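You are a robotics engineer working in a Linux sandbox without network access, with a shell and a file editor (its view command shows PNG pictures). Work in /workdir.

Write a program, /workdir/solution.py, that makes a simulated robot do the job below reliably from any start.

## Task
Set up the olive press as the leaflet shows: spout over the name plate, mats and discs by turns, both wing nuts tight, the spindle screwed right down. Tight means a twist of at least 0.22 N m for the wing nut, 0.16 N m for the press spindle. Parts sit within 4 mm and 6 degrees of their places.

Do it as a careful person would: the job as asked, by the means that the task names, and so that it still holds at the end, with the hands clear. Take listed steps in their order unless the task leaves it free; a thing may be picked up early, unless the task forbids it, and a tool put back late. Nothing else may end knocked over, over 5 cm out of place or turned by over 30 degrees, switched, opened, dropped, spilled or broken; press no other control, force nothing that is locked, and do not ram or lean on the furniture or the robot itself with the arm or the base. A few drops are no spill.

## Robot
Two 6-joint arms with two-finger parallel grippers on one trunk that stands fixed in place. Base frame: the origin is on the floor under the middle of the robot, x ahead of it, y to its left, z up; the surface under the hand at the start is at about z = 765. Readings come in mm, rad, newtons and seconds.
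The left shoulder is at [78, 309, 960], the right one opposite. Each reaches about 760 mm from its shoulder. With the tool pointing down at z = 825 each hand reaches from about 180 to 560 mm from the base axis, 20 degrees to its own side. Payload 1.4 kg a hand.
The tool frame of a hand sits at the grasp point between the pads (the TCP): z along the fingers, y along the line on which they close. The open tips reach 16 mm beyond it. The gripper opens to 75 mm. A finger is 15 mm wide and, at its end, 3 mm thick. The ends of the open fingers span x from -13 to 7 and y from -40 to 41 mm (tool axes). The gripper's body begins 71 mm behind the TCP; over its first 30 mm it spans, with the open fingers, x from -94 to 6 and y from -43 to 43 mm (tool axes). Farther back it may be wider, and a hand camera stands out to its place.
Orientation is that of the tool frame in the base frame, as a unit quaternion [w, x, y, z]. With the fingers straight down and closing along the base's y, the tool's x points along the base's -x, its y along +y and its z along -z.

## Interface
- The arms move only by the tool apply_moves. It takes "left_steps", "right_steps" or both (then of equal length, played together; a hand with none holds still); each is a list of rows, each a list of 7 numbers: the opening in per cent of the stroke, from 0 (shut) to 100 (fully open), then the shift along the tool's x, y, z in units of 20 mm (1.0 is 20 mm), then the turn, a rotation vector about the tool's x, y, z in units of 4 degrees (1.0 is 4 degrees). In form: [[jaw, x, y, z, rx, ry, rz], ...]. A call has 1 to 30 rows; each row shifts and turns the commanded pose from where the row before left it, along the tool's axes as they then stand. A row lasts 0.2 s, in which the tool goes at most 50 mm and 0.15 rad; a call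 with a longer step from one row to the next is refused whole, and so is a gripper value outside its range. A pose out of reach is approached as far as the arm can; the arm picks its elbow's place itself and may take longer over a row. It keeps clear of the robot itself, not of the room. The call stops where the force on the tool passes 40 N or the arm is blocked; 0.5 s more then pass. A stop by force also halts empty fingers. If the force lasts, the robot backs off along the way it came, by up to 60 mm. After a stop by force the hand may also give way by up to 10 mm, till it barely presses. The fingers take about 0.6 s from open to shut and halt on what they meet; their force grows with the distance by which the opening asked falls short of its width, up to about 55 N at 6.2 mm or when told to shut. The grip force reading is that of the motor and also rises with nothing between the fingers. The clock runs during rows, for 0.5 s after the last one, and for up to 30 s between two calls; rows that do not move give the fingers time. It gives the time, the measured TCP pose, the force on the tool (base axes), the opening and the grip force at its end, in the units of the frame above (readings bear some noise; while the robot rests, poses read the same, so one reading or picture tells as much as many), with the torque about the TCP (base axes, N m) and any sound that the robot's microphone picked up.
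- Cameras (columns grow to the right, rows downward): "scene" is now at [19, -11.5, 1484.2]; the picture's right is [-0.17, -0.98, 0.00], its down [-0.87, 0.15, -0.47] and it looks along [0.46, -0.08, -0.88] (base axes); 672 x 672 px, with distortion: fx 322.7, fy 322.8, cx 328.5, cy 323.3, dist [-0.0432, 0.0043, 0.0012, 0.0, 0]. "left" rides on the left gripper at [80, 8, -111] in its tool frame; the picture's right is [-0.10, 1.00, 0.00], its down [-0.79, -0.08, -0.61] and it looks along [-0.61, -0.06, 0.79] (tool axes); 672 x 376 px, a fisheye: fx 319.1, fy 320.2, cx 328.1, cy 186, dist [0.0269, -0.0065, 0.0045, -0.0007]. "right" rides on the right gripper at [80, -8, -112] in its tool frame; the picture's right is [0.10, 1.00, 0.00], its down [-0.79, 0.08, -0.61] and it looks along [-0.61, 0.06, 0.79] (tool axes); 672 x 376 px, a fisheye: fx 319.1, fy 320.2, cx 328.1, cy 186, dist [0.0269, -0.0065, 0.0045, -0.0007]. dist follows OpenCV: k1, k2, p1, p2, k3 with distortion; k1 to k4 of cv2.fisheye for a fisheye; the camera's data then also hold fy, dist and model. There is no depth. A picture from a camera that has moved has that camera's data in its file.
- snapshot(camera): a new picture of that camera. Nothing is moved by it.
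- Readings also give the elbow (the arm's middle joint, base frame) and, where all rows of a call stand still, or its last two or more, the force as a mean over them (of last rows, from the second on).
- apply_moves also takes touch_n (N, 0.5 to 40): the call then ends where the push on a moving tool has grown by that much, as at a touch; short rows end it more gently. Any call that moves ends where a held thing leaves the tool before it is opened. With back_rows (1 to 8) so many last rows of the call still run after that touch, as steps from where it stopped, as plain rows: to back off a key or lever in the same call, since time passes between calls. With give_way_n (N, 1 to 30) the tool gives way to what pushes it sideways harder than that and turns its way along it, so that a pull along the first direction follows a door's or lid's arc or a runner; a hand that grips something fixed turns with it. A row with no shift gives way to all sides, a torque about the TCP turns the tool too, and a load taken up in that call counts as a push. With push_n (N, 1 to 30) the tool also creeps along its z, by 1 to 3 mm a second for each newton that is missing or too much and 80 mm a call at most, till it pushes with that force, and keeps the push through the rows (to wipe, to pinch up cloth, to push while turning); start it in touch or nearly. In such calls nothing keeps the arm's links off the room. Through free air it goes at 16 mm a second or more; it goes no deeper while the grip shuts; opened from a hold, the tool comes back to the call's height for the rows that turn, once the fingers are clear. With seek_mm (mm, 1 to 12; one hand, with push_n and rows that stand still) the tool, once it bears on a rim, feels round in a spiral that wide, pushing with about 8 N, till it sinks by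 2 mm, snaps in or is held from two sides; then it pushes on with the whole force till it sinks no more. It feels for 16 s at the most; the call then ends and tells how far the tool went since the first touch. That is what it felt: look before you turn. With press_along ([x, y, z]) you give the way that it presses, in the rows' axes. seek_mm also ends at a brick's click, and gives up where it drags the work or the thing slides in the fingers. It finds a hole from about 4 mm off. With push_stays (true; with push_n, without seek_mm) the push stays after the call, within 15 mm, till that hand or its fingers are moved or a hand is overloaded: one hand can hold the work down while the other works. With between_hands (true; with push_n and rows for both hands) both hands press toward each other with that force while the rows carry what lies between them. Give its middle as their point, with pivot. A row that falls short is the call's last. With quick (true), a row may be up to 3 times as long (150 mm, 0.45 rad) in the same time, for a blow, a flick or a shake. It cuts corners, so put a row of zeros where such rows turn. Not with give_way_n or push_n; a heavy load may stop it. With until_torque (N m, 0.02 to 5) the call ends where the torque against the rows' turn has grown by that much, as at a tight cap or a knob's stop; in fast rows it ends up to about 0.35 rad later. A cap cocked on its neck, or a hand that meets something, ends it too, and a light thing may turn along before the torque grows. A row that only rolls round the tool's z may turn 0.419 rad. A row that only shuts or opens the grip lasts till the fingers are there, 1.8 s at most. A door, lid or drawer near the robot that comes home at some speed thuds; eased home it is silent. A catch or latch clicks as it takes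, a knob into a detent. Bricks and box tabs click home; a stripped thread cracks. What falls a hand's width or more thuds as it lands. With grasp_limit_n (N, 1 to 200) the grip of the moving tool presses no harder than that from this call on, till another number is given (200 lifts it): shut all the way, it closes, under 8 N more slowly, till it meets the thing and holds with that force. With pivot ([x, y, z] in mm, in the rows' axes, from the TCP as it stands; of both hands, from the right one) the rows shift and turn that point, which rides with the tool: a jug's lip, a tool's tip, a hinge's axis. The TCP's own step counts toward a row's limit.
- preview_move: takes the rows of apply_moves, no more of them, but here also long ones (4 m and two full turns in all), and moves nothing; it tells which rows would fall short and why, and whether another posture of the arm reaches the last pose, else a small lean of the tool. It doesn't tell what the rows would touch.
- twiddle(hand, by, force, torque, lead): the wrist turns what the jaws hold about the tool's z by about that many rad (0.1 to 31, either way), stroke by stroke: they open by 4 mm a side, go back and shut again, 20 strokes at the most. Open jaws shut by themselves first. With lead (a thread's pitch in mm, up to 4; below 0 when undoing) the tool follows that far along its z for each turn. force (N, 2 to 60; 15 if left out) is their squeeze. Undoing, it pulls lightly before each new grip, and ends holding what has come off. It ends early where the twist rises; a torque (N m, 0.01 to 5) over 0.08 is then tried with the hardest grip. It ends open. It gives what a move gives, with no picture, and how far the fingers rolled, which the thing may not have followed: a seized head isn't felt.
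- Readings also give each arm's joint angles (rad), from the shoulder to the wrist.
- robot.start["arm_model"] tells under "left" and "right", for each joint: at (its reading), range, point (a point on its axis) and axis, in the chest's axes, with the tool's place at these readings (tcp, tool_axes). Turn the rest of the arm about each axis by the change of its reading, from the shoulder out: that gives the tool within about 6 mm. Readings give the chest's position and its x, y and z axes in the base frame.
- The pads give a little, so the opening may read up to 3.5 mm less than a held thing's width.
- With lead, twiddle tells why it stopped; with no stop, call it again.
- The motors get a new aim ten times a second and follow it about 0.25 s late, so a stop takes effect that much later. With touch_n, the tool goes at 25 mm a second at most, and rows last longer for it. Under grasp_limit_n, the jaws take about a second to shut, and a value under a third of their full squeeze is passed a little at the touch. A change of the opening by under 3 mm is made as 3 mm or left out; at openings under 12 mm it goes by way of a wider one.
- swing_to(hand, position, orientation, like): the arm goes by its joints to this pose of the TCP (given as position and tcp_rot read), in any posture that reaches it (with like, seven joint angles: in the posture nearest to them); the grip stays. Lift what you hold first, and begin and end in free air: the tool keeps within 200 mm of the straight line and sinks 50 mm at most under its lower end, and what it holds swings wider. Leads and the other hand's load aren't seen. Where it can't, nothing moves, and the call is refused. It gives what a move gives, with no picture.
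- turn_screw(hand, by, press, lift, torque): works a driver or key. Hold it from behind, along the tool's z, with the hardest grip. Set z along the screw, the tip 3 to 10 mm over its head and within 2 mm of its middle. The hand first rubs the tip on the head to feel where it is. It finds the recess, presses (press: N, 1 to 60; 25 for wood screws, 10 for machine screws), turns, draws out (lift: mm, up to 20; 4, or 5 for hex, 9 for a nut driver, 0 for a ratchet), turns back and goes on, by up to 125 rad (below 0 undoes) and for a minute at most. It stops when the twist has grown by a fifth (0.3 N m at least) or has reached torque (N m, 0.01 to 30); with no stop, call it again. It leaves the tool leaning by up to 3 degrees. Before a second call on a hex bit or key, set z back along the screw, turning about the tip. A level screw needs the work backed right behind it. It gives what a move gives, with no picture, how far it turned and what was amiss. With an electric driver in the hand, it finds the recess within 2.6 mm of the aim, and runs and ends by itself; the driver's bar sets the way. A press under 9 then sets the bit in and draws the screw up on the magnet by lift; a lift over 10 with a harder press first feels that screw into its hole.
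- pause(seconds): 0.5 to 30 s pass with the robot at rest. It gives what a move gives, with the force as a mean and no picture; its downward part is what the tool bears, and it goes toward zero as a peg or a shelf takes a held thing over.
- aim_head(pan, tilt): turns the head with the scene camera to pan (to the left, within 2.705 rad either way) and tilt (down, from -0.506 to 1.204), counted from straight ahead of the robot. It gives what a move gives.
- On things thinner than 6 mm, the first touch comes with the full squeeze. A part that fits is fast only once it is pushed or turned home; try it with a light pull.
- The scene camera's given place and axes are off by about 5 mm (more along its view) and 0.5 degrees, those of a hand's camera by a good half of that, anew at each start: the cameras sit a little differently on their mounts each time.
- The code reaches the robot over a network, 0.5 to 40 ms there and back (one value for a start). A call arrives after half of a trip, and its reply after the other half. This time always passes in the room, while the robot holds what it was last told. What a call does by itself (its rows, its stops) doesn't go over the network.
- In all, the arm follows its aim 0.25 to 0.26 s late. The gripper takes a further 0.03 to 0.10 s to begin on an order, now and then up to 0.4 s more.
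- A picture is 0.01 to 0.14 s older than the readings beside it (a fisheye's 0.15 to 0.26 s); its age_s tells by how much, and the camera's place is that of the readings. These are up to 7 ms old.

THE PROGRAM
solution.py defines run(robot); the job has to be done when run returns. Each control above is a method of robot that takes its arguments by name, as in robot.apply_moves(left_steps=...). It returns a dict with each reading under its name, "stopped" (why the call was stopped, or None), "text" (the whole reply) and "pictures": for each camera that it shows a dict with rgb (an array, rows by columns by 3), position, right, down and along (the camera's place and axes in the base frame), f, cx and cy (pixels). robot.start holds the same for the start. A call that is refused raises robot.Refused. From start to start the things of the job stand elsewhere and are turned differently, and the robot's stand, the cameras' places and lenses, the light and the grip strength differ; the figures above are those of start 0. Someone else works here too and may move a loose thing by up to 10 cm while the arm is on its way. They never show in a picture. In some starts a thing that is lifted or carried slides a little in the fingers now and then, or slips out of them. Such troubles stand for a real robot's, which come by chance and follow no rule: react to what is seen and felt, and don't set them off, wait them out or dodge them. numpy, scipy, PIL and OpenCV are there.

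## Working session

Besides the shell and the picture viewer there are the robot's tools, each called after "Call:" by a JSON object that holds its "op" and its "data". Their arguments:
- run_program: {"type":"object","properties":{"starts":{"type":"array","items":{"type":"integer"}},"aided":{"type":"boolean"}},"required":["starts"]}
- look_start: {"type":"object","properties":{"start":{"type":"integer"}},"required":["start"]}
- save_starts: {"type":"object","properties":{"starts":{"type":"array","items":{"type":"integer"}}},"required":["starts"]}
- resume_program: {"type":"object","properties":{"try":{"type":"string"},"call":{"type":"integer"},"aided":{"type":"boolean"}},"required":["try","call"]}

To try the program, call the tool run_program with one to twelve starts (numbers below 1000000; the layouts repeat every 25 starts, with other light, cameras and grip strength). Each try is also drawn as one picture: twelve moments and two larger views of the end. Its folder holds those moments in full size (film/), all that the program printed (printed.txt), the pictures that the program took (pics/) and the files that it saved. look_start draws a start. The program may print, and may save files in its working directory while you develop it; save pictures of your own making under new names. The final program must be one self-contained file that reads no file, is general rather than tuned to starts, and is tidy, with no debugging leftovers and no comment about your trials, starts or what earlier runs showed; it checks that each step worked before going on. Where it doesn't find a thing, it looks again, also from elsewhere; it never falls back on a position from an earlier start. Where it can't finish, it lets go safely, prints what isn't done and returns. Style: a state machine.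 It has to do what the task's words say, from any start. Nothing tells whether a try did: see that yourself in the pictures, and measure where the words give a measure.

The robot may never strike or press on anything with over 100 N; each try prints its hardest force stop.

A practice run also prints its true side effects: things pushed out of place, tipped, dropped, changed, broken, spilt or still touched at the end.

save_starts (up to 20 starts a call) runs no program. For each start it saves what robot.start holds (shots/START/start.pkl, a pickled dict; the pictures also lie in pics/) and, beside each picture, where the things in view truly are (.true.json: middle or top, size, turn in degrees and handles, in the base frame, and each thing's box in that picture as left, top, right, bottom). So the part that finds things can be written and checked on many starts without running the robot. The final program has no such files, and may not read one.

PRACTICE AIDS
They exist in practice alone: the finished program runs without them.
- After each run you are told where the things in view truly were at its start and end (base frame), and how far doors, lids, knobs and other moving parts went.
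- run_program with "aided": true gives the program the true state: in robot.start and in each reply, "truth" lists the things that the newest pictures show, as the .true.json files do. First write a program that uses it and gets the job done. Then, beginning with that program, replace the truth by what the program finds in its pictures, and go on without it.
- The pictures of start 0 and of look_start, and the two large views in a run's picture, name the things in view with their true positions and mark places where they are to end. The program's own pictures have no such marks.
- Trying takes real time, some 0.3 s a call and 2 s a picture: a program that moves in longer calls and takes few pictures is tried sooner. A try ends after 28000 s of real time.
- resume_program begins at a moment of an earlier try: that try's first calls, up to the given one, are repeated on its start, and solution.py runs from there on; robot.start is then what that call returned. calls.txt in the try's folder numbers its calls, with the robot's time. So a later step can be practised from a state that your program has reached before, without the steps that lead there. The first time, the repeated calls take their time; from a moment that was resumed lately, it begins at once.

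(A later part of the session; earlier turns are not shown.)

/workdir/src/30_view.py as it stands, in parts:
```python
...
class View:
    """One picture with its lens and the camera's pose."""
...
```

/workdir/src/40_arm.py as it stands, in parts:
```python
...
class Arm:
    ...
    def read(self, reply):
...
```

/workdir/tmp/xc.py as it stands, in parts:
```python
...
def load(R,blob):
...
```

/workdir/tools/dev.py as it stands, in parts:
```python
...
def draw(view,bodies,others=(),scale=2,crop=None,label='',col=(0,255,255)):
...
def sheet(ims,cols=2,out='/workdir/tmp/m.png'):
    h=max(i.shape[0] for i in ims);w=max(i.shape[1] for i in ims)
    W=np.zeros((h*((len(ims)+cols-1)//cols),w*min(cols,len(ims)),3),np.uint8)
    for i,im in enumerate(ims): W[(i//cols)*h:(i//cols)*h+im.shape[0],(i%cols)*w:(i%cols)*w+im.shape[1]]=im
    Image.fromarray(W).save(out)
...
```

Call:
{"op": "run_program", "data": {"starts": [25,26,28,29,30,36,37,38,41,44,45,46], "aided": true}}

```text
start 25: the program ran to its end; ended at 30 s after 19 calls; force stops 0; side effects: none; picture: runs/019_start25/film.png
truly, at the start (base frame, mm): olive press base middle [511.0, -60.0, 846.0], turned -90.0 degrees; oil pan middle [345.0, 235.0, 783.0], turned -18.0 degrees; centre pin middle [346.0, 129.0, 809.0], turned -88.0 degrees; steel disc middle [536.0, 140.0, 787.0], turned -88.0 degrees; filled olive mat middle [436.0, 136.0, 791.0], turned -88.0 degrees; steel disc middle [443.0, 237.0, 787.0], turned -88.0 degrees; filled olive mat middle [538.0, 240.0, 791.0], turned -88.0 degrees; filled olive mat middle [426.0, -238.0, 791.0], turned -91.0 degrees; cross beam middle [330.0, -306.0, 791.0], turned -91.0 degrees; pressing block middle [529.0, -357.0, 786.0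], turned -91.0 degrees; wing nut middle [415.0, -316.0, 784.0], turned -21.0 degrees; wing nut middle [392.0, -364.0, 784.0], turned 168.0 degrees; press spindle middle [571.0, -277.0, 786.0], turned -128.0 degrees; press part tray middle [430.0, -308.0, 780.0], turned -91.0 degrees; press part tray middle [439.0, 202.0, 778.0], turned -88.0 degrees; wire napkin holder middle [630.0, 545.0, 811.0], turned 166.0 degrees
truly, at the end (base frame, mm): olive press base middle [511.0, -60.0, 846.0], turned -90.0 degrees; oil pan middle [345.0, 235.0, 783.0], turned -18.0 degrees; centre pin middle [346.0, 129.0, 809.0], turned -88.0 degrees; steel disc middle [536.0, 140.0, 787.0], turned -88.0 degrees; filled olive mat middle [436.0, 136.0, 791.0], turned -88.0 degrees; steel disc middle [443.0, 237.0, 787.0], turned -88.0 degrees; filled olive mat middle [538.0, 240.0, 791.0], turned -88.0 degrees; filled olive mat middle [426.0, -238.0, 791.0], turned -91.0 degrees; cross beam middle [330.0, -306.0, 791.0], turned -91.0 degrees; pressing block middle [529.0, -357.0, 786.0], turned -91.0 degrees; wing nut middle [415.0, -316.0, 784.0], turned -21.0 degrees; wing nut middle [392.0, -364.0, 784.0], turned 168.0 degrees; press spindle middle [571.0, -277.0, 786.0], turned -128.0 degrees; press part tray middle [430.0, -308.0, 780.0], turned -91.0 degrees; press part tray middle [439.0, 202.0, 778.0], turned -88.0 degrees; wire napkin holder middle [630.0, 545.0, 811.0], turned 166.0 degrees

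start 26: the program ran to its end; ended at 30 s after 19 calls; force stops 0; side effects: none; picture: runs/019_start26/film.png
truly, at the start (base frame, mm): olive press base middle [511.0, -60.0, 846.0], turned -90.0 degrees; oil pan middle [333.0, 232.0, 783.0], turned -20.0 degrees; centre pin middle [330.0, 126.0, 809.0], turned -90.0 degrees; steel disc middle [520.0, 129.0, 787.0], turned -90.0 degrees; filled olive mat middle [420.0, 130.0, 791.0], turned -90.0 degrees; steel disc middle [431.0, 230.0, 787.0], turned -90.0 degrees; filled olive mat middle [526.0, 229.0, 791.0], turned -90.0 degrees; filled olive mat middle [426.0, -238.0, 791.0], turned -91.0 degrees; cross beam middle [330.0, -306.0, 791.0], turned -91.0 degrees; pressing block middle [640.0, -352.0, 778.0], turned -125.0 degrees; wing nut middle [465.0, -325.0, 784.0], turned -70.0 degrees; wing nut middle [383.0, -398.0, 784.0], turned -127.0 degrees; press spindle middle [531.0, -250.0, 803.0], turned -81.0 degrees; press part tray middle [430.0, -308.0, 780.0], turned -91.0 degrees; press part tray middle [426.0, 195.0, 778.0], turned -90.0 degrees; wire napkin holder middle [630.0, 545.0, 811.0], turned 166.0 degrees
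truly, at the end (base frame, mm): olive press base middle [511.0, -60.0, 846.0], turned -90.0 degrees; oil pan middle [333.0, 232.0, 783.0], turned -20.0 degrees; centre pin middle [330.0, 126.0, 809.0], turned -90.0 degrees; steel disc middle [520.0, 129.0, 787.0], turned -90.0 degrees; filled olive mat middle [420.0, 130.0, 791.0], turned -90.0 degrees; steel disc middle [431.0, 230.0, 787.0], turned -90.0 degrees; filled olive mat middle [526.0, 229.0, 791.0], turned -90.0 degrees; filled olive mat middle [426.0, -238.0, 791.0], turned -91.0 degrees; cross beam middle [330.0, -306.0, 791.0], turned -91.0 degrees; pressing block middle [640.0, -352.0, 778.0], turned -125.0 degrees; wing nut middle [465.0, -325.0, 784.0], turned -70.0 degrees; wing nut middle [383.0, -398.0, 784.0], turned -127.0 degrees; press spindle middle [531.0, -250.0, 803.0], turned -81.0 degrees; press part tray middle [430.0, -308.0, 780.0], turned -91.0 degrees; press part tray middle [426.0, 195.0, 778.0], turned -90.0 degrees; wire napkin holder middle [630.0, 545.0, 811.0], turned 166.0 degrees

start 28: the program ran to its end; ended at 33 s after 19 calls; force stops 0; side effects: none; picture: runs/019_start28/film.png
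truly, at the start (base frame, mm): olive press base middle [511.0, -60.0, 846.0], turned -90.0 degrees; oil pan middle [349.0, 230.0, 783.0], turned -21.0 degrees; centre pin middle [345.0, 124.0, 809.0], turned -91.0 degrees; steel disc middle [535.0, 125.0, 787.0], turned -91.0 degrees; filled olive mat middle [435.0, 127.0, 791.0], turned -91.0 degrees; steel disc middle [447.0, 227.0, 787.0], turned -91.0 degrees; filled olive mat middle [542.0, 225.0, 791.0], turned -91.0 degrees; filled olive mat middle [426.0, -238.0, 791.0], turned -91.0 degrees; cross beam middle [251.0, -340.0, 781.0], turned -92.0 degrees; pressing block middle [529.0, -357.0, 786.0], turned -91.0 degrees; wing nut middle [392.0, -327.0, 784.0], turned 99.0 degrees; wing nut middle [406.0, -395.0, 784.0], turned -112.0 degrees; press spindle middle [531.0, -250.0, 803.0], turned -81.0 degrees; press part tray middle [430.0, -308.0, 780.0], turned -91.0 degrees; press part tray middle [441.0, 192.0, 778.0], turned -91.0 degrees; wire napkin holder middle [630.0, 545.0, 811.0], turned 166.0 degrees
truly, at the end (base frame, mm): olive press base middle [511.0, -60.0, 846.0], turned -90.0 degrees; oil pan middle [349.0, 230.0, 783.0], turned -21.0 degrees; centre pin middle [345.0, 124.0, 809.0], turned -91.0 degrees; steel disc middle [535.0, 125.0, 787.0], turned -91.0 degrees; filled olive mat middle [435.0, 127.0, 791.0], turned -91.0 degrees; steel disc middle [447.0, 227.0, 787.0], turned -91.0 degrees; filled olive mat middle [542.0, 225.0, 791.0], turned -91.0 degrees; filled olive mat middle [426.0, -238.0, 791.0], turned -91.0 degrees; cross beam middle [251.0, -340.0, 781.0], turned -92.0 degrees; pressing block middle [529.0, -357.0, 786.0], turned -91.0 degrees; wing nut middle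 [392.0, -327.0, 784.0], turned 99.0 degrees; wing nut middle [406.0, -395.0, 784.0], turned -112.0 degrees; press spindle middle [531.0, -250.0, 803.0], turned -81.0 degrees; press part tray middle [430.0, -308.0, 780.0], turned -91.0 degrees; press part tray middle [441.0, 192.0, 778.0], turned -91.0 degrees; wire napkin holder middle [630.0, 545.0, 811.0], turned 166.0 degrees

start 29: the program ran to its end; ended at 30 s after 19 calls; force stops 0; side effects: none; picture: runs/019_start29/film.png
truly, at the start (base frame, mm): olive press base middle [511.0, -60.0, 846.0], turned -90.0 degrees; oil pan middle [347.0, 224.0, 783.0], turned -20.0 degrees; centre pin middle [345.0, 118.0, 809.0], turned -90.0 degrees; steel disc middle [535.0, 124.0, 787.0], turned -90.0 degrees; filled olive mat middle [435.0, 124.0, 791.0], turned -90.0 degrees; steel disc middle [445.0, 224.0, 787.0], turned -90.0 degrees; filled olive mat middle [540.0, 224.0, 791.0], turned -90.0 degrees; filled olive mat middle [426.0, -238.0, 791.0], turned -91.0 degrees; cross beam middle [330.0, -306.0, 791.0], turned -91.0 degrees; pressing block middle [529.0, -357.0, 786.0], turned -91.0 degrees; wing nut middle [445.0, -375.0, 784.0], turned 144.0 degrees; wing nut middle [395.0, -408.0, 785.0], turned 77.0 degrees; press spindle middle [564.0, -261.0, 785.0], turned -5.0 degrees; press part tray middle [430.0, -308.0, 780.0], turned -91.0 degrees; press part tray middle [440.0, 189.0, 778.0], turned -90.0 degrees; wire napkin holder middle [630.0, 545.0, 811.0], turned 166.0 degrees
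truly, at the end (base frame, mm): olive press base middle [511.0, -60.0, 846.0], turned -90.0 degrees; oil pan middle [347.0, 224.0, 783.0], turned -20.0 degrees; centre pin middle [345.0, 118.0, 809.0], turned -90.0 degrees; steel disc middle [535.0, 124.0, 787.0], turned -90.0 degrees; filled olive mat middle [435.0, 124.0, 791.0], turned -90.0 degrees; steel disc middle [445.0, 224.0, 787.0], turned -90.0 degrees; filled olive mat middle [540.0, 224.0, 791.0], turned -90.0 degrees; filled olive mat middle [426.0, -238.0, 791.0], turned -91.0 degrees; cross beam middle [330.0, -306.0, 791.0], turned -91.0 degrees; pressing block middle [529.0, -357.0, 786.0], turned -91.0 degrees; wing nut middle [445.0, -375.0, 784.0], turned 144.0 degrees; wing nut middle [395.0, -408.0, 785.0], turned 77.0 degrees; press spindle middle [564.0, -261.0, 785.0], turned -5.0 degrees; press part tray middle [430.0, -308.0, 780.0], turned -91.0 degrees; press part tray middle [440.0, 189.0, 778.0], turned -90.0 degrees; wire napkin holder middle [630.0, 545.0, 811.0], turned 166.0 degrees

start 30: the program ran to its end; ended at 31 s after 19 calls; force stops 0; side effects: none; picture: runs/019_start30/film.png
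truly, at the start (base frame, mm): olive press base middle [545.0, -6.0, 846.0], turned -90.0 degrees; oil pan middle [381.0, 277.0, 783.0], turned -20.0 degrees; centre pin middle [380.0, 171.0, 809.0], turned -90.0 degrees; steel disc middle [570.0, 176.0, 787.0], turned -90.0 degrees; filled olive mat middle [470.0, 176.0, 791.0], turned -90.0 degrees; steel disc middle [480.0, 276.0, 787.0], turned -90.0 degrees; filled olive mat middle [575.0, 276.0, 791.0], turned -90.0 degrees; filled olive mat middle [476.0, -188.0, 791.0], turned -91.0 degrees; cross beam middle [375.0, -367.0, 788.0], turned 92.0 degrees; pressing block middle [579.0, -307.0, 786.0], turned -91.0 degrees; wing nut middle [465.0, -266.0, 784.0], turned -21.0 degrees; wing nut middle [485.0, -343.0, 784.0], turned 92.0 degrees; press spindle middle [581.0, -200.0, 803.0], turned -81.0 degrees; press part tray middle [475.0, 241.0, 778.0], turned -90.0 degrees; press part tray middle [480.0, -258.0, 780.0], turned -91.0 degrees
truly, at the end (base frame, mm): olive press base middle [545.0, -6.0, 846.0], turned -90.0 degrees; oil pan middle [381.0, 277.0, 783.0], turned -20.0 degrees; centre pin middle [380.0, 171.0, 809.0], turned -90.0 degrees; steel disc middle [570.0, 176.0, 787.0], turned -90.0 degrees; filled olive mat middle [470.0, 176.0, 791.0], turned -90.0 degrees; steel disc middle [480.0, 276.0, 787.0], turned -90.0 degrees; filled olive mat middle [575.0, 276.0, 791.0], turned -90.0 degrees; filled olive mat middle [476.0, -188.0, 791.0], turned -91.0 degrees; cross beam middle [375.0, -367.0, 788.0], turned 92.0 degrees; pressing block middle [579.0, -307.0, 786.0], turned -91.0 degrees; wing nut middle [465.0, -266.0, 784.0], turned -21.0 degrees; wing nut middle [485.0, -343.0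, 784.0], turned 92.0 degrees; press spindle middle [581.0, -200.0, 803.0], turned -81.0 degrees; press part tray middle [475.0, 241.0, 778.0], turned -90.0 degrees; press part tray middle [480.0, -258.0, 780.0], turned -91.0 degrees

start 36: the program ran to its end; ended at 35 s after 19 calls; force stops 0; side effects: none; picture: runs/019_start36/film.png
truly, at the start (base frame, mm): olive press base middle [511.0, -60.0, 846.0], turned -90.0 degrees; oil pan middle [329.0, 234.0, 783.0], turned -22.0 degrees; centre pin middle [323.0, 128.0, 809.0], turned -92.0 degrees; steel disc middle [513.0, 126.0, 787.0], turned -92.0 degrees; filled olive mat middle [413.0, 130.0, 791.0], turned -92.0 degrees; steel disc middle [427.0, 229.0, 787.0], turned -92.0 degrees; filled olive mat middle [522.0, 226.0, 791.0], turned -92.0 degrees; filled olive mat middle [426.0, -238.0, 791.0], turned -91.0 degrees; cross beam middle [291.0, -375.0, 788.0], turned 99.0 degrees; pressing block middle [636.0, -358.0, 778.0], turned -30.0 degrees; wing nut middle [392.0, -331.0, 784.0], turned 173.0 degrees; wing nut middle [381.0, -446.0, 776.0], turned -4.0 degrees; press spindle middle [531.0, -250.0, 803.0], turned -81.0 degrees; press part tray middle [421.0, 195.0, 778.0], turned -92.0 degrees; press part tray middle [430.0, -308.0, 780.0], turned -91.0 degrees; olive press leaflet middle [708.0, -84.0, 898.0], turned -93.0 degrees
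truly, at the end (base frame, mm): olive press base middle [511.0, -60.0, 846.0], turned -90.0 degrees; oil pan middle [329.0, 234.0, 783.0], turned -22.0 degrees; centre pin middle [323.0, 128.0, 809.0], turned -92.0 degrees; steel disc middle [513.0, 126.0, 787.0], turned -92.0 degrees; filled olive mat middle [413.0, 130.0, 791.0], turned -92.0 degrees; steel disc middle [427.0, 229.0, 787.0], turned -92.0 degrees; filled olive mat middle [522.0, 226.0, 791.0], turned -92.0 degrees; filled olive mat middle [426.0, -238.0, 791.0], turned -91.0 degrees; cross beam middle [291.0, -375.0, 788.0], turned 99.0 degrees; pressing block middle [636.0, -358.0, 778.0], turned -30.0 degrees; wing nut middle [392.0, -331.0, 784.0], turned 173.0 degrees; wing nut middle [381.0, -446.0, 776.0], turned -4.0 degrees; press spindle middle [531.0, -250.0, 803.0], turned -81.0 degrees; press part tray middle [430.0, -308.0, 780.0], turned -91.0 degrees; press part tray middle [421.0, 195.0, 778.0], turned -92.0 degrees; wire napkin holder middle [630.0, 545.0, 811.0], turned 166.0 degrees

start 37: the program ran to its end; ended at 35 s after 19 calls; force stops 0; side effects: none; picture: runs/019_start37/film.png
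truly, at the start (base frame, mm): olive press base middle [511.0, -60.0, 846.0], turned -90.0 degrees; oil pan middle [336.0, 237.0, 783.0], turned -18.0 degrees; centre pin middle [338.0, 131.0, 809.0], turned -88.0 degrees; steel disc middle [528.0, 143.0, 787.0], turned -88.0 degrees; filled olive mat middle [428.0, 140.0, 791.0], turned -88.0 degrees; steel disc middle [434.0, 240.0, 787.0], turned -88.0 degrees; filled olive mat middle [529.0, 243.0, 791.0], turned -88.0 degrees; filled olive mat middle [426.0, -238.0, 791.0], turned -91.0 degrees; cross beam middle [262.0, -371.0, 782.0], turned -88.0 degrees; pressing block middle [529.0, -357.0, 786.0], turned -91.0 degrees; wing nut middle [478.0, -301.0, 784.0], turned -170.0 degrees; wing nut middle [378.0, -360.0, 784.0], turned 169.0 degrees; press spindle middle [531.0, -250.0, 803.0], turned -81.0 degrees; press part tray middle [430.0, 205.0, 778.0], turned -88.0 degrees; press part tray middle [430.0, -308.0, 780.0], turned -91.0 degrees; olive press leaflet middle [708.0, -57.0, 898.0], turned -92.0 degrees
truly, at the end (base frame, mm): olive press base middle [511.0, -60.0, 846.0], turned -90.0 degrees; oil pan middle [336.0, 237.0, 783.0], turned -18.0 degrees; centre pin middle [338.0, 131.0, 809.0], turned -88.0 degrees; steel disc middle [528.0, 143.0, 787.0], turned -88.0 degrees; filled olive mat middle [428.0, 140.0, 791.0], turned -88.0 degrees; steel disc middle [434.0, 240.0, 787.0], turned -88.0 degrees; filled olive mat middle [529.0, 243.0, 791.0], turned -88.0 degrees; filled olive mat middle [426.0, -238.0, 791.0], turned -91.0 degrees; cross beam middle [262.0, -371.0, 782.0], turned -88.0 degrees; pressing block middle [529.0, -357.0, 786.0], turned -91.0 degrees; wing nut middle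 [478.0, -301.0, 784.0], turned -170.0 degrees; wing nut middle [378.0, -360.0, 784.0], turned 169.0 degrees; press spindle middle [531.0, -250.0, 803.0], turned -81.0 degrees; press part tray middle [430.0, -308.0, 780.0], turned -91.0 degrees; press part tray middle [430.0, 205.0, 778.0], turned -88.0 degrees; wire napkin holder middle [630.0, 545.0, 811.0], turned 166.0 degrees

start 38: the program ran to its end; ended at 36 s after 19 calls; force stops 0; side effects: none; picture: runs/019_start38/film.png
truly, at the start (base frame, mm): olive press base middle [511.0, -60.0, 846.0], turned -90.0 degrees; oil pan middle [335.0, 239.0, 783.0], turned -19.0 degrees; centre pin middle [336.0, 133.0, 809.0], turned -89.0 degrees; steel disc middle [525.0, 142.0, 787.0], turned -89.0 degrees; filled olive mat middle [425.0, 140.0, 791.0], turned -89.0 degrees; steel disc middle [433.0, 240.0, 787.0], turned -89.0 degrees; filled olive mat middle [528.0, 242.0, 791.0], turned -89.0 degrees; filled olive mat middle [426.0, -238.0, 791.0], turned -91.0 degrees; cross beam middle [290.0, -352.0, 788.0], turned 93.0 degrees; pressing block middle [546.0, -322.0, 786.0], turned -163.0 degrees; wing nut middle [437.0, -316.0, 784.0], turned 144.0 degrees; wing nut middle [369.0, -331.0, 784.0], turned 143.0 degrees; press spindle middle [557.0, -225.0, 803.0], turned 25.0 degrees; press part tray middle [429.0, 205.0, 778.0], turned -89.0 degrees; press part tray middle [430.0, -308.0, 780.0], turned -91.0 degrees
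truly, at the end (base frame, mm): olive press base middle [511.0, -60.0, 846.0], turned -90.0 degrees; oil pan middle [335.0, 239.0, 783.0], turned -19.0 degrees; centre pin middle [336.0, 133.0, 809.0], turned -89.0 degrees; steel disc middle [525.0, 142.0, 787.0], turned -89.0 degrees; filled olive mat middle [425.0, 140.0, 791.0], turned -89.0 degrees; steel disc middle [433.0, 240.0, 787.0], turned -89.0 degrees; filled olive mat middle [528.0, 242.0, 791.0], turned -89.0 degrees; filled olive mat middle [426.0, -238.0, 791.0], turned -91.0 degrees; cross beam middle [290.0, -352.0, 788.0], turned 93.0 degrees; pressing block middle [546.0, -322.0, 786.0], turned -163.0 degrees; wing nut middle [437.0, -316.0, 784.0], turned 144.0 degrees; wing nut middle [369.0, -331.0, 784.0], turned 143.0 degrees; press spindle middle [557.0, -225.0, 803.0], turned 25.0 degrees; press part tray middle [430.0, -308.0, 780.0], turned -91.0 degrees; press part tray middle [429.0, 205.0, 778.0], turned -89.0 degrees; wire napkin holder middle [630.0, 545.0, 811.0], turned 166.0 degrees

start 41: the program ran to its end; ended at 31 s after 19 calls; force stops 0; side effects: none; picture: runs/019_start41/film.png
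truly, at the start (base frame, mm): olive press base middle [552.0, -14.0, 846.0], turned -89.0 degrees; oil pan middle [358.0, 249.0, 784.0], turned -98.0 degrees; centre pin middle [378.0, 175.0, 809.0], turned -91.0 degrees; steel disc middle [569.0, 175.0, 787.0], turned -91.0 degrees; filled olive mat middle [469.0, 177.0, 791.0], turned -91.0 degrees; steel disc middle [481.0, 277.0, 787.0], turned -91.0 degrees; filled olive mat middle [576.0, 275.0, 791.0], turned -91.0 degrees; filled olive mat middle [476.0, -188.0, 791.0], turned -91.0 degrees; cross beam middle [340.0, -275.0, 789.0], turned 75.0 degrees; pressing block middle [579.0, -307.0, 786.0], turned -91.0 degrees; wing nut middle [492.0, -263.0, 784.0], turned 58.0 degrees; wing nut middle [478.0, -326.0, 784.0], turned 9.0 degrees; press spindle middle [581.0, -200.0, 803.0], turned -81.0 degrees; press part tray middle [480.0, -258.0, 780.0], turned -91.0 degrees; press part tray middle [475.0, 242.0, 778.0], turned -91.0 degrees
truly, at the end (base frame, mm): olive press base middle [552.0, -14.0, 846.0], turned -89.0 degrees; oil pan middle [358.0, 249.0, 784.0], turned -98.0 degrees; centre pin middle [378.0, 175.0, 809.0], turned -91.0 degrees; steel disc middle [569.0, 175.0, 787.0], turned -91.0 degrees; filled olive mat middle [469.0, 177.0, 791.0], turned -91.0 degrees; steel disc middle [481.0, 277.0, 787.0], turned -91.0 degrees; filled olive mat middle [576.0, 275.0, 791.0], turned -91.0 degrees; filled olive mat middle [476.0, -188.0, 791.0], turned -91.0 degrees; cross beam middle [340.0, -275.0, 789.0], turned 75.0 degrees; pressing block middle [579.0, -307.0, 786.0], turned -91.0 degrees; wing nut middle [492.0, -263.0, 784.0], turned 58.0 degrees; wing nut middle [478.0, -326.0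, 784.0], turned 9.0 degrees; press spindle middle [581.0, -200.0, 803.0], turned -81.0 degrees; press part tray middle [475.0, 242.0, 778.0], turned -91.0 degrees; press part tray middle [480.0, -258.0, 780.0], turned -91.0 degrees

start 44: the program ran to its end; ended at 32 s after 19 calls; force stops 0; side effects: none; picture: runs/019_start44/film.png
truly, at the start (base frame, mm): olive press base middle [511.0, -60.0, 846.0], turned -90.0 degrees; oil pan middle [322.0, 231.0, 783.0], turned -88.0 degrees; centre pin middle [332.0, 131.0, 809.0], turned -95.0 degrees; steel disc middle [522.0, 120.0, 787.0], turned -95.0 degrees; filled olive mat middle [423.0, 129.0, 791.0], turned -95.0 degrees; steel disc middle [441.0, 227.0, 787.0], turned -95.0 degrees; filled olive mat middle [536.0, 219.0, 791.0], turned -95.0 degrees; filled olive mat middle [426.0, -238.0, 791.0], turned -91.0 degrees; cross beam middle [321.0, -240.0, 790.0], turned -101.0 degrees; pressing block middle [613.0, -363.0, 778.0], turned 120.0 degrees; wing nut middle [459.0, -328.0, 784.0], turned -162.0 degrees; wing nut middle [383.0, -385.0, 784.0], turned 89.0 degrees; press spindle middle [531.0, -250.0, 803.0], turned -81.0 degrees; press part tray middle [430.0, -308.0, 780.0], turned -91.0 degrees; press part tray middle [433.0, 193.0, 778.0], turned -95.0 degrees; wire napkin holder middle [630.0, 545.0, 811.0], turned 166.0 degrees
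truly, at the end (base frame, mm): olive press base middle [511.0, -60.0, 846.0], turned -90.0 degrees; oil pan middle [322.0, 231.0, 783.0], turned -88.0 degrees; centre pin middle [332.0, 131.0, 809.0], turned -95.0 degrees; steel disc middle [522.0, 120.0, 787.0], turned -95.0 degrees; filled olive mat middle [423.0, 129.0, 791.0], turned -95.0 degrees; steel disc middle [441.0, 227.0, 787.0], turned -95.0 degrees; filled olive mat middle [536.0, 219.0, 791.0], turned -95.0 degrees; filled olive mat middle [426.0, -238.0, 791.0], turned -91.0 degrees; cross beam middle [321.0, -240.0, 790.0], turned -101.0 degrees; pressing block middle [613.0, -363.0, 778.0], turned 120.0 degrees; wing nut middle [459.0, -328.0, 784.0], turned -162.0 degrees; wing nut middle [383.0, -385.0, 784.0], turned 89.0 degrees; press spindle middle [531.0, -250.0, 803.0], turned -81.0 degrees; press part tray middle [430.0, -308.0, 780.0], turned -91.0 degrees; press part tray middle [433.0, 193.0, 778.0], turned -95.0 degrees; wire napkin holder middle [630.0, 545.0, 811.0], turned 166.0 degrees

start 45: the program ran to its end; ended at 30 s after 19 calls; force stops 0; side effects: none; picture: runs/019_start45/film.png
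truly, at the start (base frame, mm): olive press base middle [511.0, -60.0, 846.0], turned -90.0 degrees; oil pan middle [344.0, 241.0, 783.0], turned -23.0 degrees; centre pin middle [336.0, 136.0, 809.0], turned -93.0 degrees; steel disc middle [526.0, 129.0, 787.0], turned -93.0 degrees; filled olive mat middle [426.0, 135.0, 791.0], turned -93.0 degrees; steel disc middle [442.0, 234.0, 787.0], turned -93.0 degrees; filled olive mat middle [537.0, 229.0, 791.0], turned -93.0 degrees; filled olive mat middle [426.0, -238.0, 791.0], turned -91.0 degrees; cross beam middle [293.0, -290.0, 787.0], turned -93.0 degrees; pressing block middle [529.0, -357.0, 786.0], turned -91.0 degrees; wing nut middle [494.0, -264.0, 784.0], turned -126.0 degrees; wing nut middle [466.0, -382.0, 784.0], turned -55.0 degrees; press spindle middle [567.0, -201.0, 786.0], turned -55.0 degrees; press part tray middle [430.0, -308.0, 780.0], turned -91.0 degrees; press part tray middle [435.0, 200.0, 778.0], turned -93.0 degrees; wire napkin holder middle [630.0, 545.0, 811.0], turned 166.0 degrees
truly, at the end (base frame, mm): olive press base middle [511.0, -60.0, 846.0], turned -90.0 degrees; oil pan middle [344.0, 241.0, 783.0], turned -23.0 degrees; centre pin middle [336.0, 136.0, 809.0], turned -93.0 degrees; steel disc middle [526.0, 129.0, 787.0], turned -93.0 degrees; filled olive mat middle [426.0, 135.0, 791.0], turned -93.0 degrees; steel disc middle [442.0, 234.0, 787.0], turned -93.0 degrees; filled olive mat middle [537.0, 229.0, 791.0], turned -93.0 degrees; filled olive mat middle [426.0, -238.0, 791.0], turned -91.0 degrees; cross beam middle [293.0, -290.0, 787.0], turned -93.0 degrees; pressing block middle [529.0, -357.0, 786.0], turned -91.0 degrees; wing nut middle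 [494.0, -264.0, 784.0], turned -126.0 degrees; wing nut middle [466.0, -382.0, 784.0], turned -55.0 degrees; press spindle middle [567.0, -201.0, 786.0], turned -55.0 degrees; press part tray middle [430.0, -308.0, 780.0], turned -91.0 degrees; press part tray middle [435.0, 200.0, 778.0], turned -93.0 degrees; wire napkin holder middle [630.0, 545.0, 811.0], turned 166.0 degrees

start 46: the program ran to its end; ended at 33 s after 19 calls; force stops 0; side effects: none; picture: runs/019_start46/film.png
truly, at the start (base frame, mm): olive press base middle [511.0, -60.0, 846.0], turned -90.0 degrees; oil pan middle [326.0, 273.0, 783.0], turned -158.0 degrees; centre pin middle [331.0, 129.0, 809.0], turned -92.0 degrees; steel disc middle [521.0, 128.0, 787.0], turned -92.0 degrees; filled olive mat middle [421.0, 131.0, 791.0], turned -92.0 degrees; steel disc middle [434.0, 231.0, 787.0], turned -92.0 degrees; filled olive mat middle [529.0, 228.0, 791.0], turned -92.0 degrees; filled olive mat middle [426.0, -238.0, 791.0], turned -91.0 degrees; cross beam middle [297.0, -358.0, 790.0], turned 64.0 degrees; pressing block middle [535.0, -347.0, 786.0], turned 68.0 degrees; wing nut middle [413.0, -302.0, 784.0], turned 29.0 degrees; wing nut middle [446.0, -386.0, 784.0], turned 43.0 degrees; press spindle middle [570.0, -219.0, 786.0], turned -64.0 degrees; press part tray middle [430.0, -308.0, 780.0], turned -91.0 degrees; press part tray middle [428.0, 196.0, 778.0], turned -92.0 degrees; wire napkin holder middle [630.0, 545.0, 811.0], turned 166.0 degrees
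truly, at the end (base frame, mm): olive press base middle [511.0, -60.0, 846.0], turned -90.0 degrees; oil pan middle [326.0, 273.0, 783.0], turned -158.0 degrees; centre pin middle [331.0, 129.0, 809.0], turned -92.0 degrees; steel disc middle [521.0, 128.0, 787.0], turned -92.0 degrees; filled olive mat middle [421.0, 131.0, 791.0], turned -92.0 degrees; steel disc middle [434.0, 231.0, 787.0], turned -92.0 degrees; filled olive mat middle [529.0, 228.0, 791.0], turned -92.0 degrees; filled olive mat middle [426.0, -238.0, 791.0], turned -91.0 degrees; cross beam middle [297.0, -358.0, 790.0], turned 64.0 degrees; pressing block middle [535.0, -347.0, 786.0], turned 68.0 degrees; wing nut middle [413.0, -302.0, 784.0], turned 29.0 degrees; wing nut middle [446.0, -386.0, 784.0], turned 43.0 degrees; press spindle middle [570.0, -219.0, 786.0], turned -64.0 degrees; press part tray middle [430.0, -308.0, 780.0], turned -91.0 degrees; press part tray middle [428.0, 196.0, 778.0], turned -92.0 degrees; wire napkin holder middle [630.0, 545.0, 811.0], turned 166.0 degrees
```

```bash
cd /workdir; cat runs/019_start25/log.txt | cut -c1-100; cat > tmp/v1.py <<'E'
exec(open('/workdir/tools/dev.py').read())
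ims=[]
for s,i in((25,1),(25,2),(25,3),(37,1),(36,2),(36,3)):
    d=pickle.load(open(f'/workdir/runs/019_start{s}/log.pkl','rb'))[i]; ims.append(draw(View(d['pic']),[],scale=1,label=f'{s} {i}'))
sheet(ims,2)
E
python3 tmp/v1.py
```

```text
19.270862181991184
[1]14.73921912780095
[2]26.454723202056794
[3][-0.04 -0.11  0.13 -0.08  0.18 -0.13]
19.459452049204653
[4]12.136706432787543
[5]18.292324954132425
[6][-0.11 -0.06  0.4  -0.16  0.11 -0.01]
```

View /workdir/tmp/m.png

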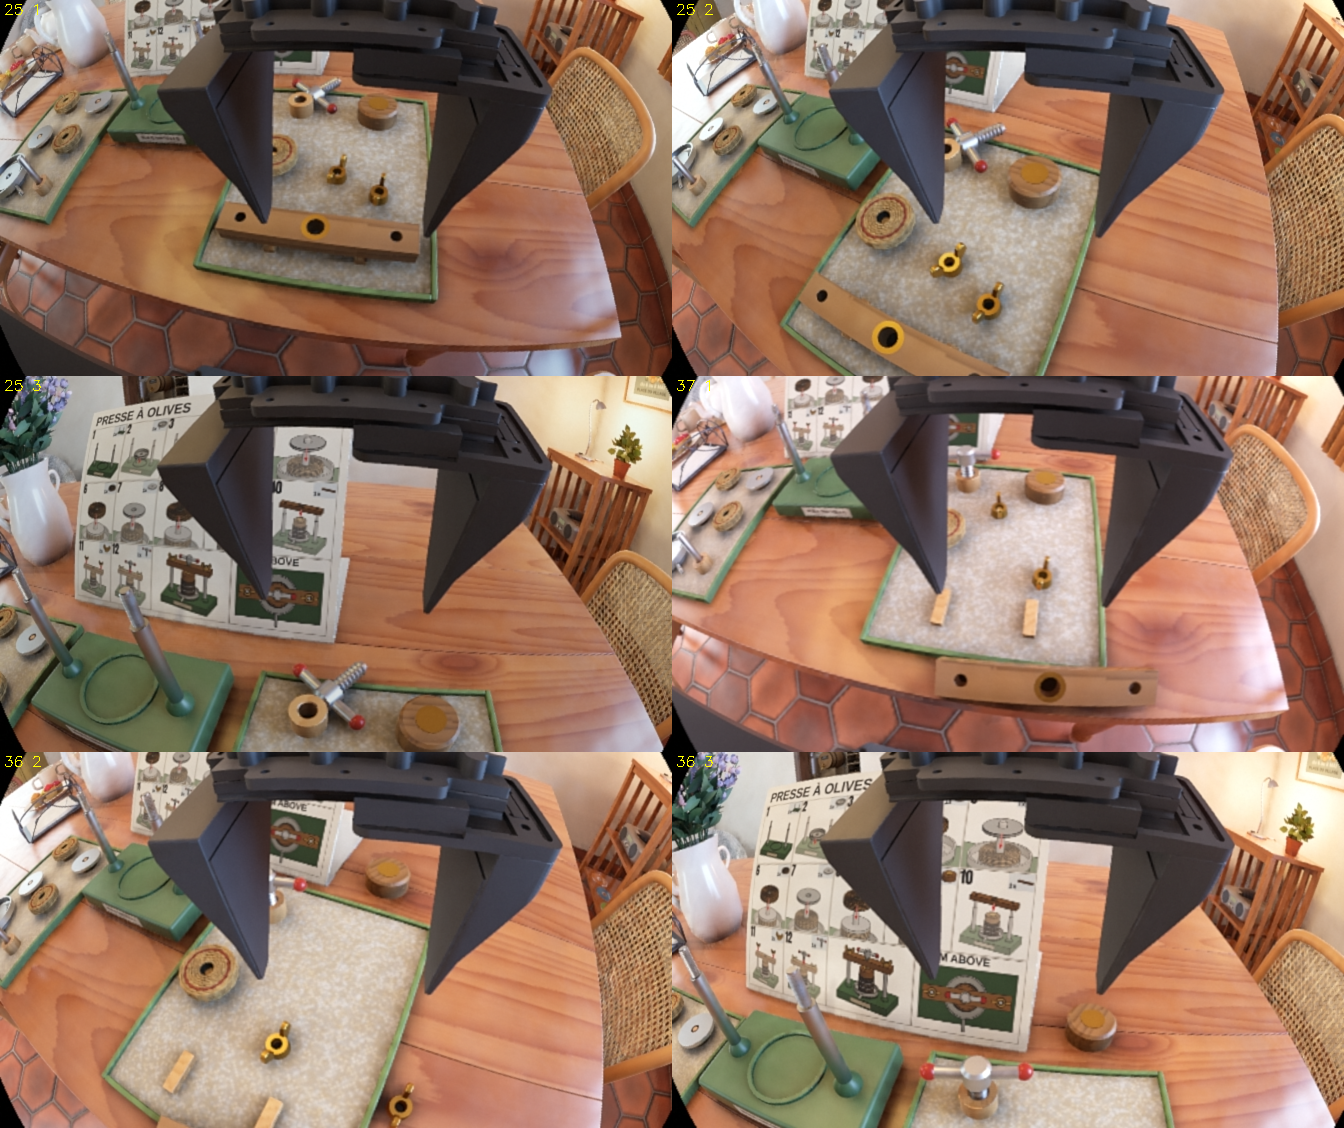

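```bash
cd /workdir && cat > tmp/v2.py <<'E'
exec(open('/workdir/tools/dev.py').read())
L=pickle.load(open('/workdir/runs/014_start10/log.pkl','rb'))
print(len(L),[(i,d.get('tag')) for i,d in enumerate(L) if d.get('tag')])
ims=[]
for i in(11,12,13,14,33,34):
    d=L[i]; im=np.asarray(d['pic']['rgb'])[::-1,::-1]
    c=(345,215) if i!=11 else (345,250)
    im=cv2.resize(im[c[1]-50:c[1]+50,c[0]-70:c[0]+70],None,fx=3,fy=3,interpolation=cv2.INTER_CUBIC); ims.append(im)
    print([ (t['centre'],t['yaw'],t['size']) for t in d['truth'] if t['name']=='wing nut'])
sheet(ims,3)
E
python3 tmp/v2.py; cat tmp/ba.py | head -80
```

```text
36 [(11, 'put nut')]
[([511.0, -135.0, 936.0], -5.0, [41.0, 21.0, 22.0]), ([419.0, -397.0, 784.0], -126.0, [41.0, 21.0, 22.0])]
[([511.0, -135.0, 936.0], -115.0, [41.0, 21.0, 22.0]), ([419.0, -397.0, 784.0], -126.0, [41.0, 21.0, 22.0])]
[([511.0, -135.0, 935.0], 161.0, [41.0, 21.0, 22.0]), ([419.0, -397.0, 784.0], -126.0, [41.0, 21.0, 22.0])]
[([511.0, -135.0, 935.0], 62.0, [41.0, 21.0, 22.0]), ([419.0, -397.0, 784.0], -126.0, [41.0, 21.0, 22.0])]
[([511.0, -135.0, 928.0], 156.0, [41.0, 21.0, 22.0]), ([419.0, -397.0, 784.0], -126.0, [41.0, 21.0, 22.0])]
[([511.0, -135.0, 928.0], 82.0, [41.0, 21.0, 22.0]), ([419.0, -397.0, 784.0], -126.0, [41.0, 21.0, 22.0])]
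exec(open('tools/dev.py').read()); exec(open('tmp/pm.py').read())
sys.path.insert(0,'tools'); from truths import things
from scipy.spatial import cKDTree
import copy
def build(): return {k:globals()['m_'+k](DIM[k]) for k in DIM}
def scene(s,SH):
    B=[]
    for t in things(s):
        k=NAMES.get(t['name'])
        if not k: continue
        yaw=np.radians(t['yaw']+(90 if k in('base','pan','beam') else 0)); T=pose(rot_z(yaw),[*t['centre'][:2],t['foot_top_z'][0]]); cov=spread(.35,.3 if k not in('tray','base') else .02,.01,.35)
        if k=='pan': T=T@pose(p=(15,0,0)); cov=spread(1,.02,.01,.35)
        if t['tilt']>1:
            b=Body('x',Shape(),T); b.shape.tube(70 if k=='spindle' else 105,0,30); b.fixed=1
        else: b=Body(k,SH[k],T); b.fixed=0
        b.T0=b.T.copy(); b.cov=cov; B.append(b)
        if k=='pin' or (k=='spindle' and t['tilt']<1):
            n='cup' if k=='pin' else 'holder'; b=Body(n,SH[n],T); b.T0=T.copy(); b.cov=spread(1,.02,.01,.01); b.fixed=0; B.append(b)
    return [b for b in B if not b.fixed],[b for b in B if b.fixed]
if __name__=='__main__':
  D0=copy.deepcopy(DIM); SH=build(); mounts=pickle.load(open('tmp/mounts.pkl','rb')); S={s:scene(s,SH) for s in(0,1,3,16)}; V=[]
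  for s in S:
    L=pickle.load(open(f'runs/009_start{s}/log.pkl','rb'))
    if s==0: L+=[d for d in pickle.load(open('runs/004_start0/log.pkl','rb')) if not d['tag'].startswith('leaf')]
    for d in L:
        if d['cam']!='scene': V.append([s,d,None,0])
  def mk(e):
    s,d,T,_=e; v=View(d['pic']); h=d['cam']; mask_hand(v,h,mounts[s,h],d['last'][h+'_opening']); l=LENS[s,h]; v.focal=v.focal*(1+l[0]); v.centre=v.centre+l[1:3]
    if T is not None: v.T=T
    return v
  LENS={(s,h):np.zeros(3) for s in S for h in MOUNT}
  names=[(k,n) for k in DIM for n in DIM[k]]; allb=[b for s in S for b in S[s][0]]; nd=len(names); nl=nd+6*len(allb); n=nl+3*len(LENS)
  for it,reach in enumerate((5,4,3,3,2,2,2)):
    SH=build(); SD={(k,m):globals()['m_'+k]({**DIM[k],m:DIM[k][m]+1e-4}) for k,m in names}
    for b in allb: b.shape=SH[b.name]
    H=np.zeros((n,n)); g=np.zeros(n); stat={}
    for e in V:
        v=mk(e); B,O=S[e[0]]
        if it<2: 
            G=[b for b in B if b.name in('tray','base')]; fit(v,G,[None]*3,spread(10,10,3,3),[b for b in B+O if b not in G],(40,20,10))
        sc,am,_=fit(v,B,[None]*len(B),spread(10,10,3,3),O,(6,3) if it<2 else (2,)); e[2]=v.T; e[3]=(sc@am/(am.sum()+1),am.sum())
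        if e[3][0]<.45 or e[3][1]<200: continue
        o=Outline(v,B,O); J=np.zeros((len(o.uv),n+6)); J[:,n:]=-o.motion(v.T[:3,3])
        j=nl+3*list(LENS).index((e[0],e[1]['cam'])); J[:,j]=np.sum((o.uv-v.centre)*o.normal,1); J[:,j+1:j+3]=o.normal
        off,cr=o.search(v,reach); w=max(reach/2.5,.8); m=cr*np.exp(-.5*(off/w)**2); fnd=m.max(1); m*=(o.weight/(m.sum(1)+.1)/w**2/9)[:,None]
        for i,b in enumerate(B):
            sel=np.where(o.owner==i)[0]
            if not len(sel): continue
            j=nd+6*allb.index(b); J[sel,j:j+6]=o.motion(b.p)[sel]; eye=apply(inv(b.T),v.T[:3,3]); r0=b.shape.seen_from(eye); idx=cKDTree(apply(b.T,r0[:,:3])).query(o.points[sel])[1]
            for j,(k,mm) in enumerate(names):
                if k==b.name:
                    r1=SD[k,mm].seen_from(eye)
                    if len(r1)==len(r0):
                        dd=np.sum(((r1-r0)[idx,:3]@b.T[:3,:3].T)*o.slope[sel],1)*1e4
                        if np.abs(dd).max()<40: J[sel,j]=dd
            for c in set(o.curve[sel]):
                q=sel[o.curve[sel]==c]; stat[b.name,c]=stat.get((b.name,c),0)+np.array([o.weight[q].sum(),(o.weight*fnd)[q].sum(),m[q].sum(),(m*off)[q].sum(),(m*off**2)[q].sum()])
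        use=np.where(np.abs(J).max(0)>0)[0]; Ju=J[:,use]; A=(Ju.T*m.sum(1))@Ju; a=Ju.T@(m*off).sum(1); Kk=A[:-6,-6:]@np.linalg.inv(A[-6:,-6:]); u=use[:-6]
        H[np.ix_(u,u)]+=A[:-6,:-6]-Kk@A[-6:,:-6]; g[u]+=a[:-6]-Kk@a[-6:]
    for j,(k,m) in enumerate(names): pw=400 if (k,m) in KNOWN else 1; H[j,j]+=pw; g[j]-=(DIM[k][m]-D0[k][m])*pw
    for i,b in enumerate(allb): P=np.linalg.inv(b.cov); s=slice(nd+6*i,nd+6*i+6); H[s,s]+=P; g[s]-=P@difference(b.T,b.T0)
    for i,k in enumerate(LENS): P=np.diag([1e4,1,1]); s=slice(nl+3*i,nl+3*i+3); H[s,s]+=P; g[s]-=P@LENS[k]
    x=np.linalg.solve(H,g)*1.15
    for j,(k,m) in enumerate(names): DIM[k][m]+=x[j]
    for i,b in enumerate(allb): b.T=nudged(b.T,x[nd+6*i:][:6])
    for i,k in enumerate(LENS): LENS[k]+=x[nl+3*i:][:3]
    print(it,np.percentile([e[3][0] for e in V],[5,25,50,75]),flush=True)
  sd=np.sqrt(np.diag(np.linalg.inv(H)))
  for k in DIM:
    print(k,' '.join(f'{m}={v:.2f}'+('?' if sd[names.index((k,m))]>.3 else '') for m,v in DIM[k].items()))
    if k!='nut': print('     ',' '.join(f'{c}:{v[1]/v[0]:.2f}/{v[3]/v[2]:+.1f}' for (kk,c),v in sorted(stat.items()) if kk==k))
  print({k:(v*[100,1,1]).round(2).tolist() for k,v in LENS.items()})
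  for s in S:
    for b in S[s][0]:
        if b.name in('cup','holder','mat','disc','pan'):
            t=min((c for c in S[s][0] if c.name=='tray'),key=lambda c:np.linalg.norm(c.p-b.p)); print(b.name,apply(inv(t.T),b.p).round(1),end='')
    print()
  pickle.dump((DIM,[(s,{k:v for k,v in d.items() if k!='pic'},T,q) for s,d,T,q in V],{s:[(b.name,b.T) for b in S[s][0]] for s in S}),open('tmp/ba.pkl','wb'))
```

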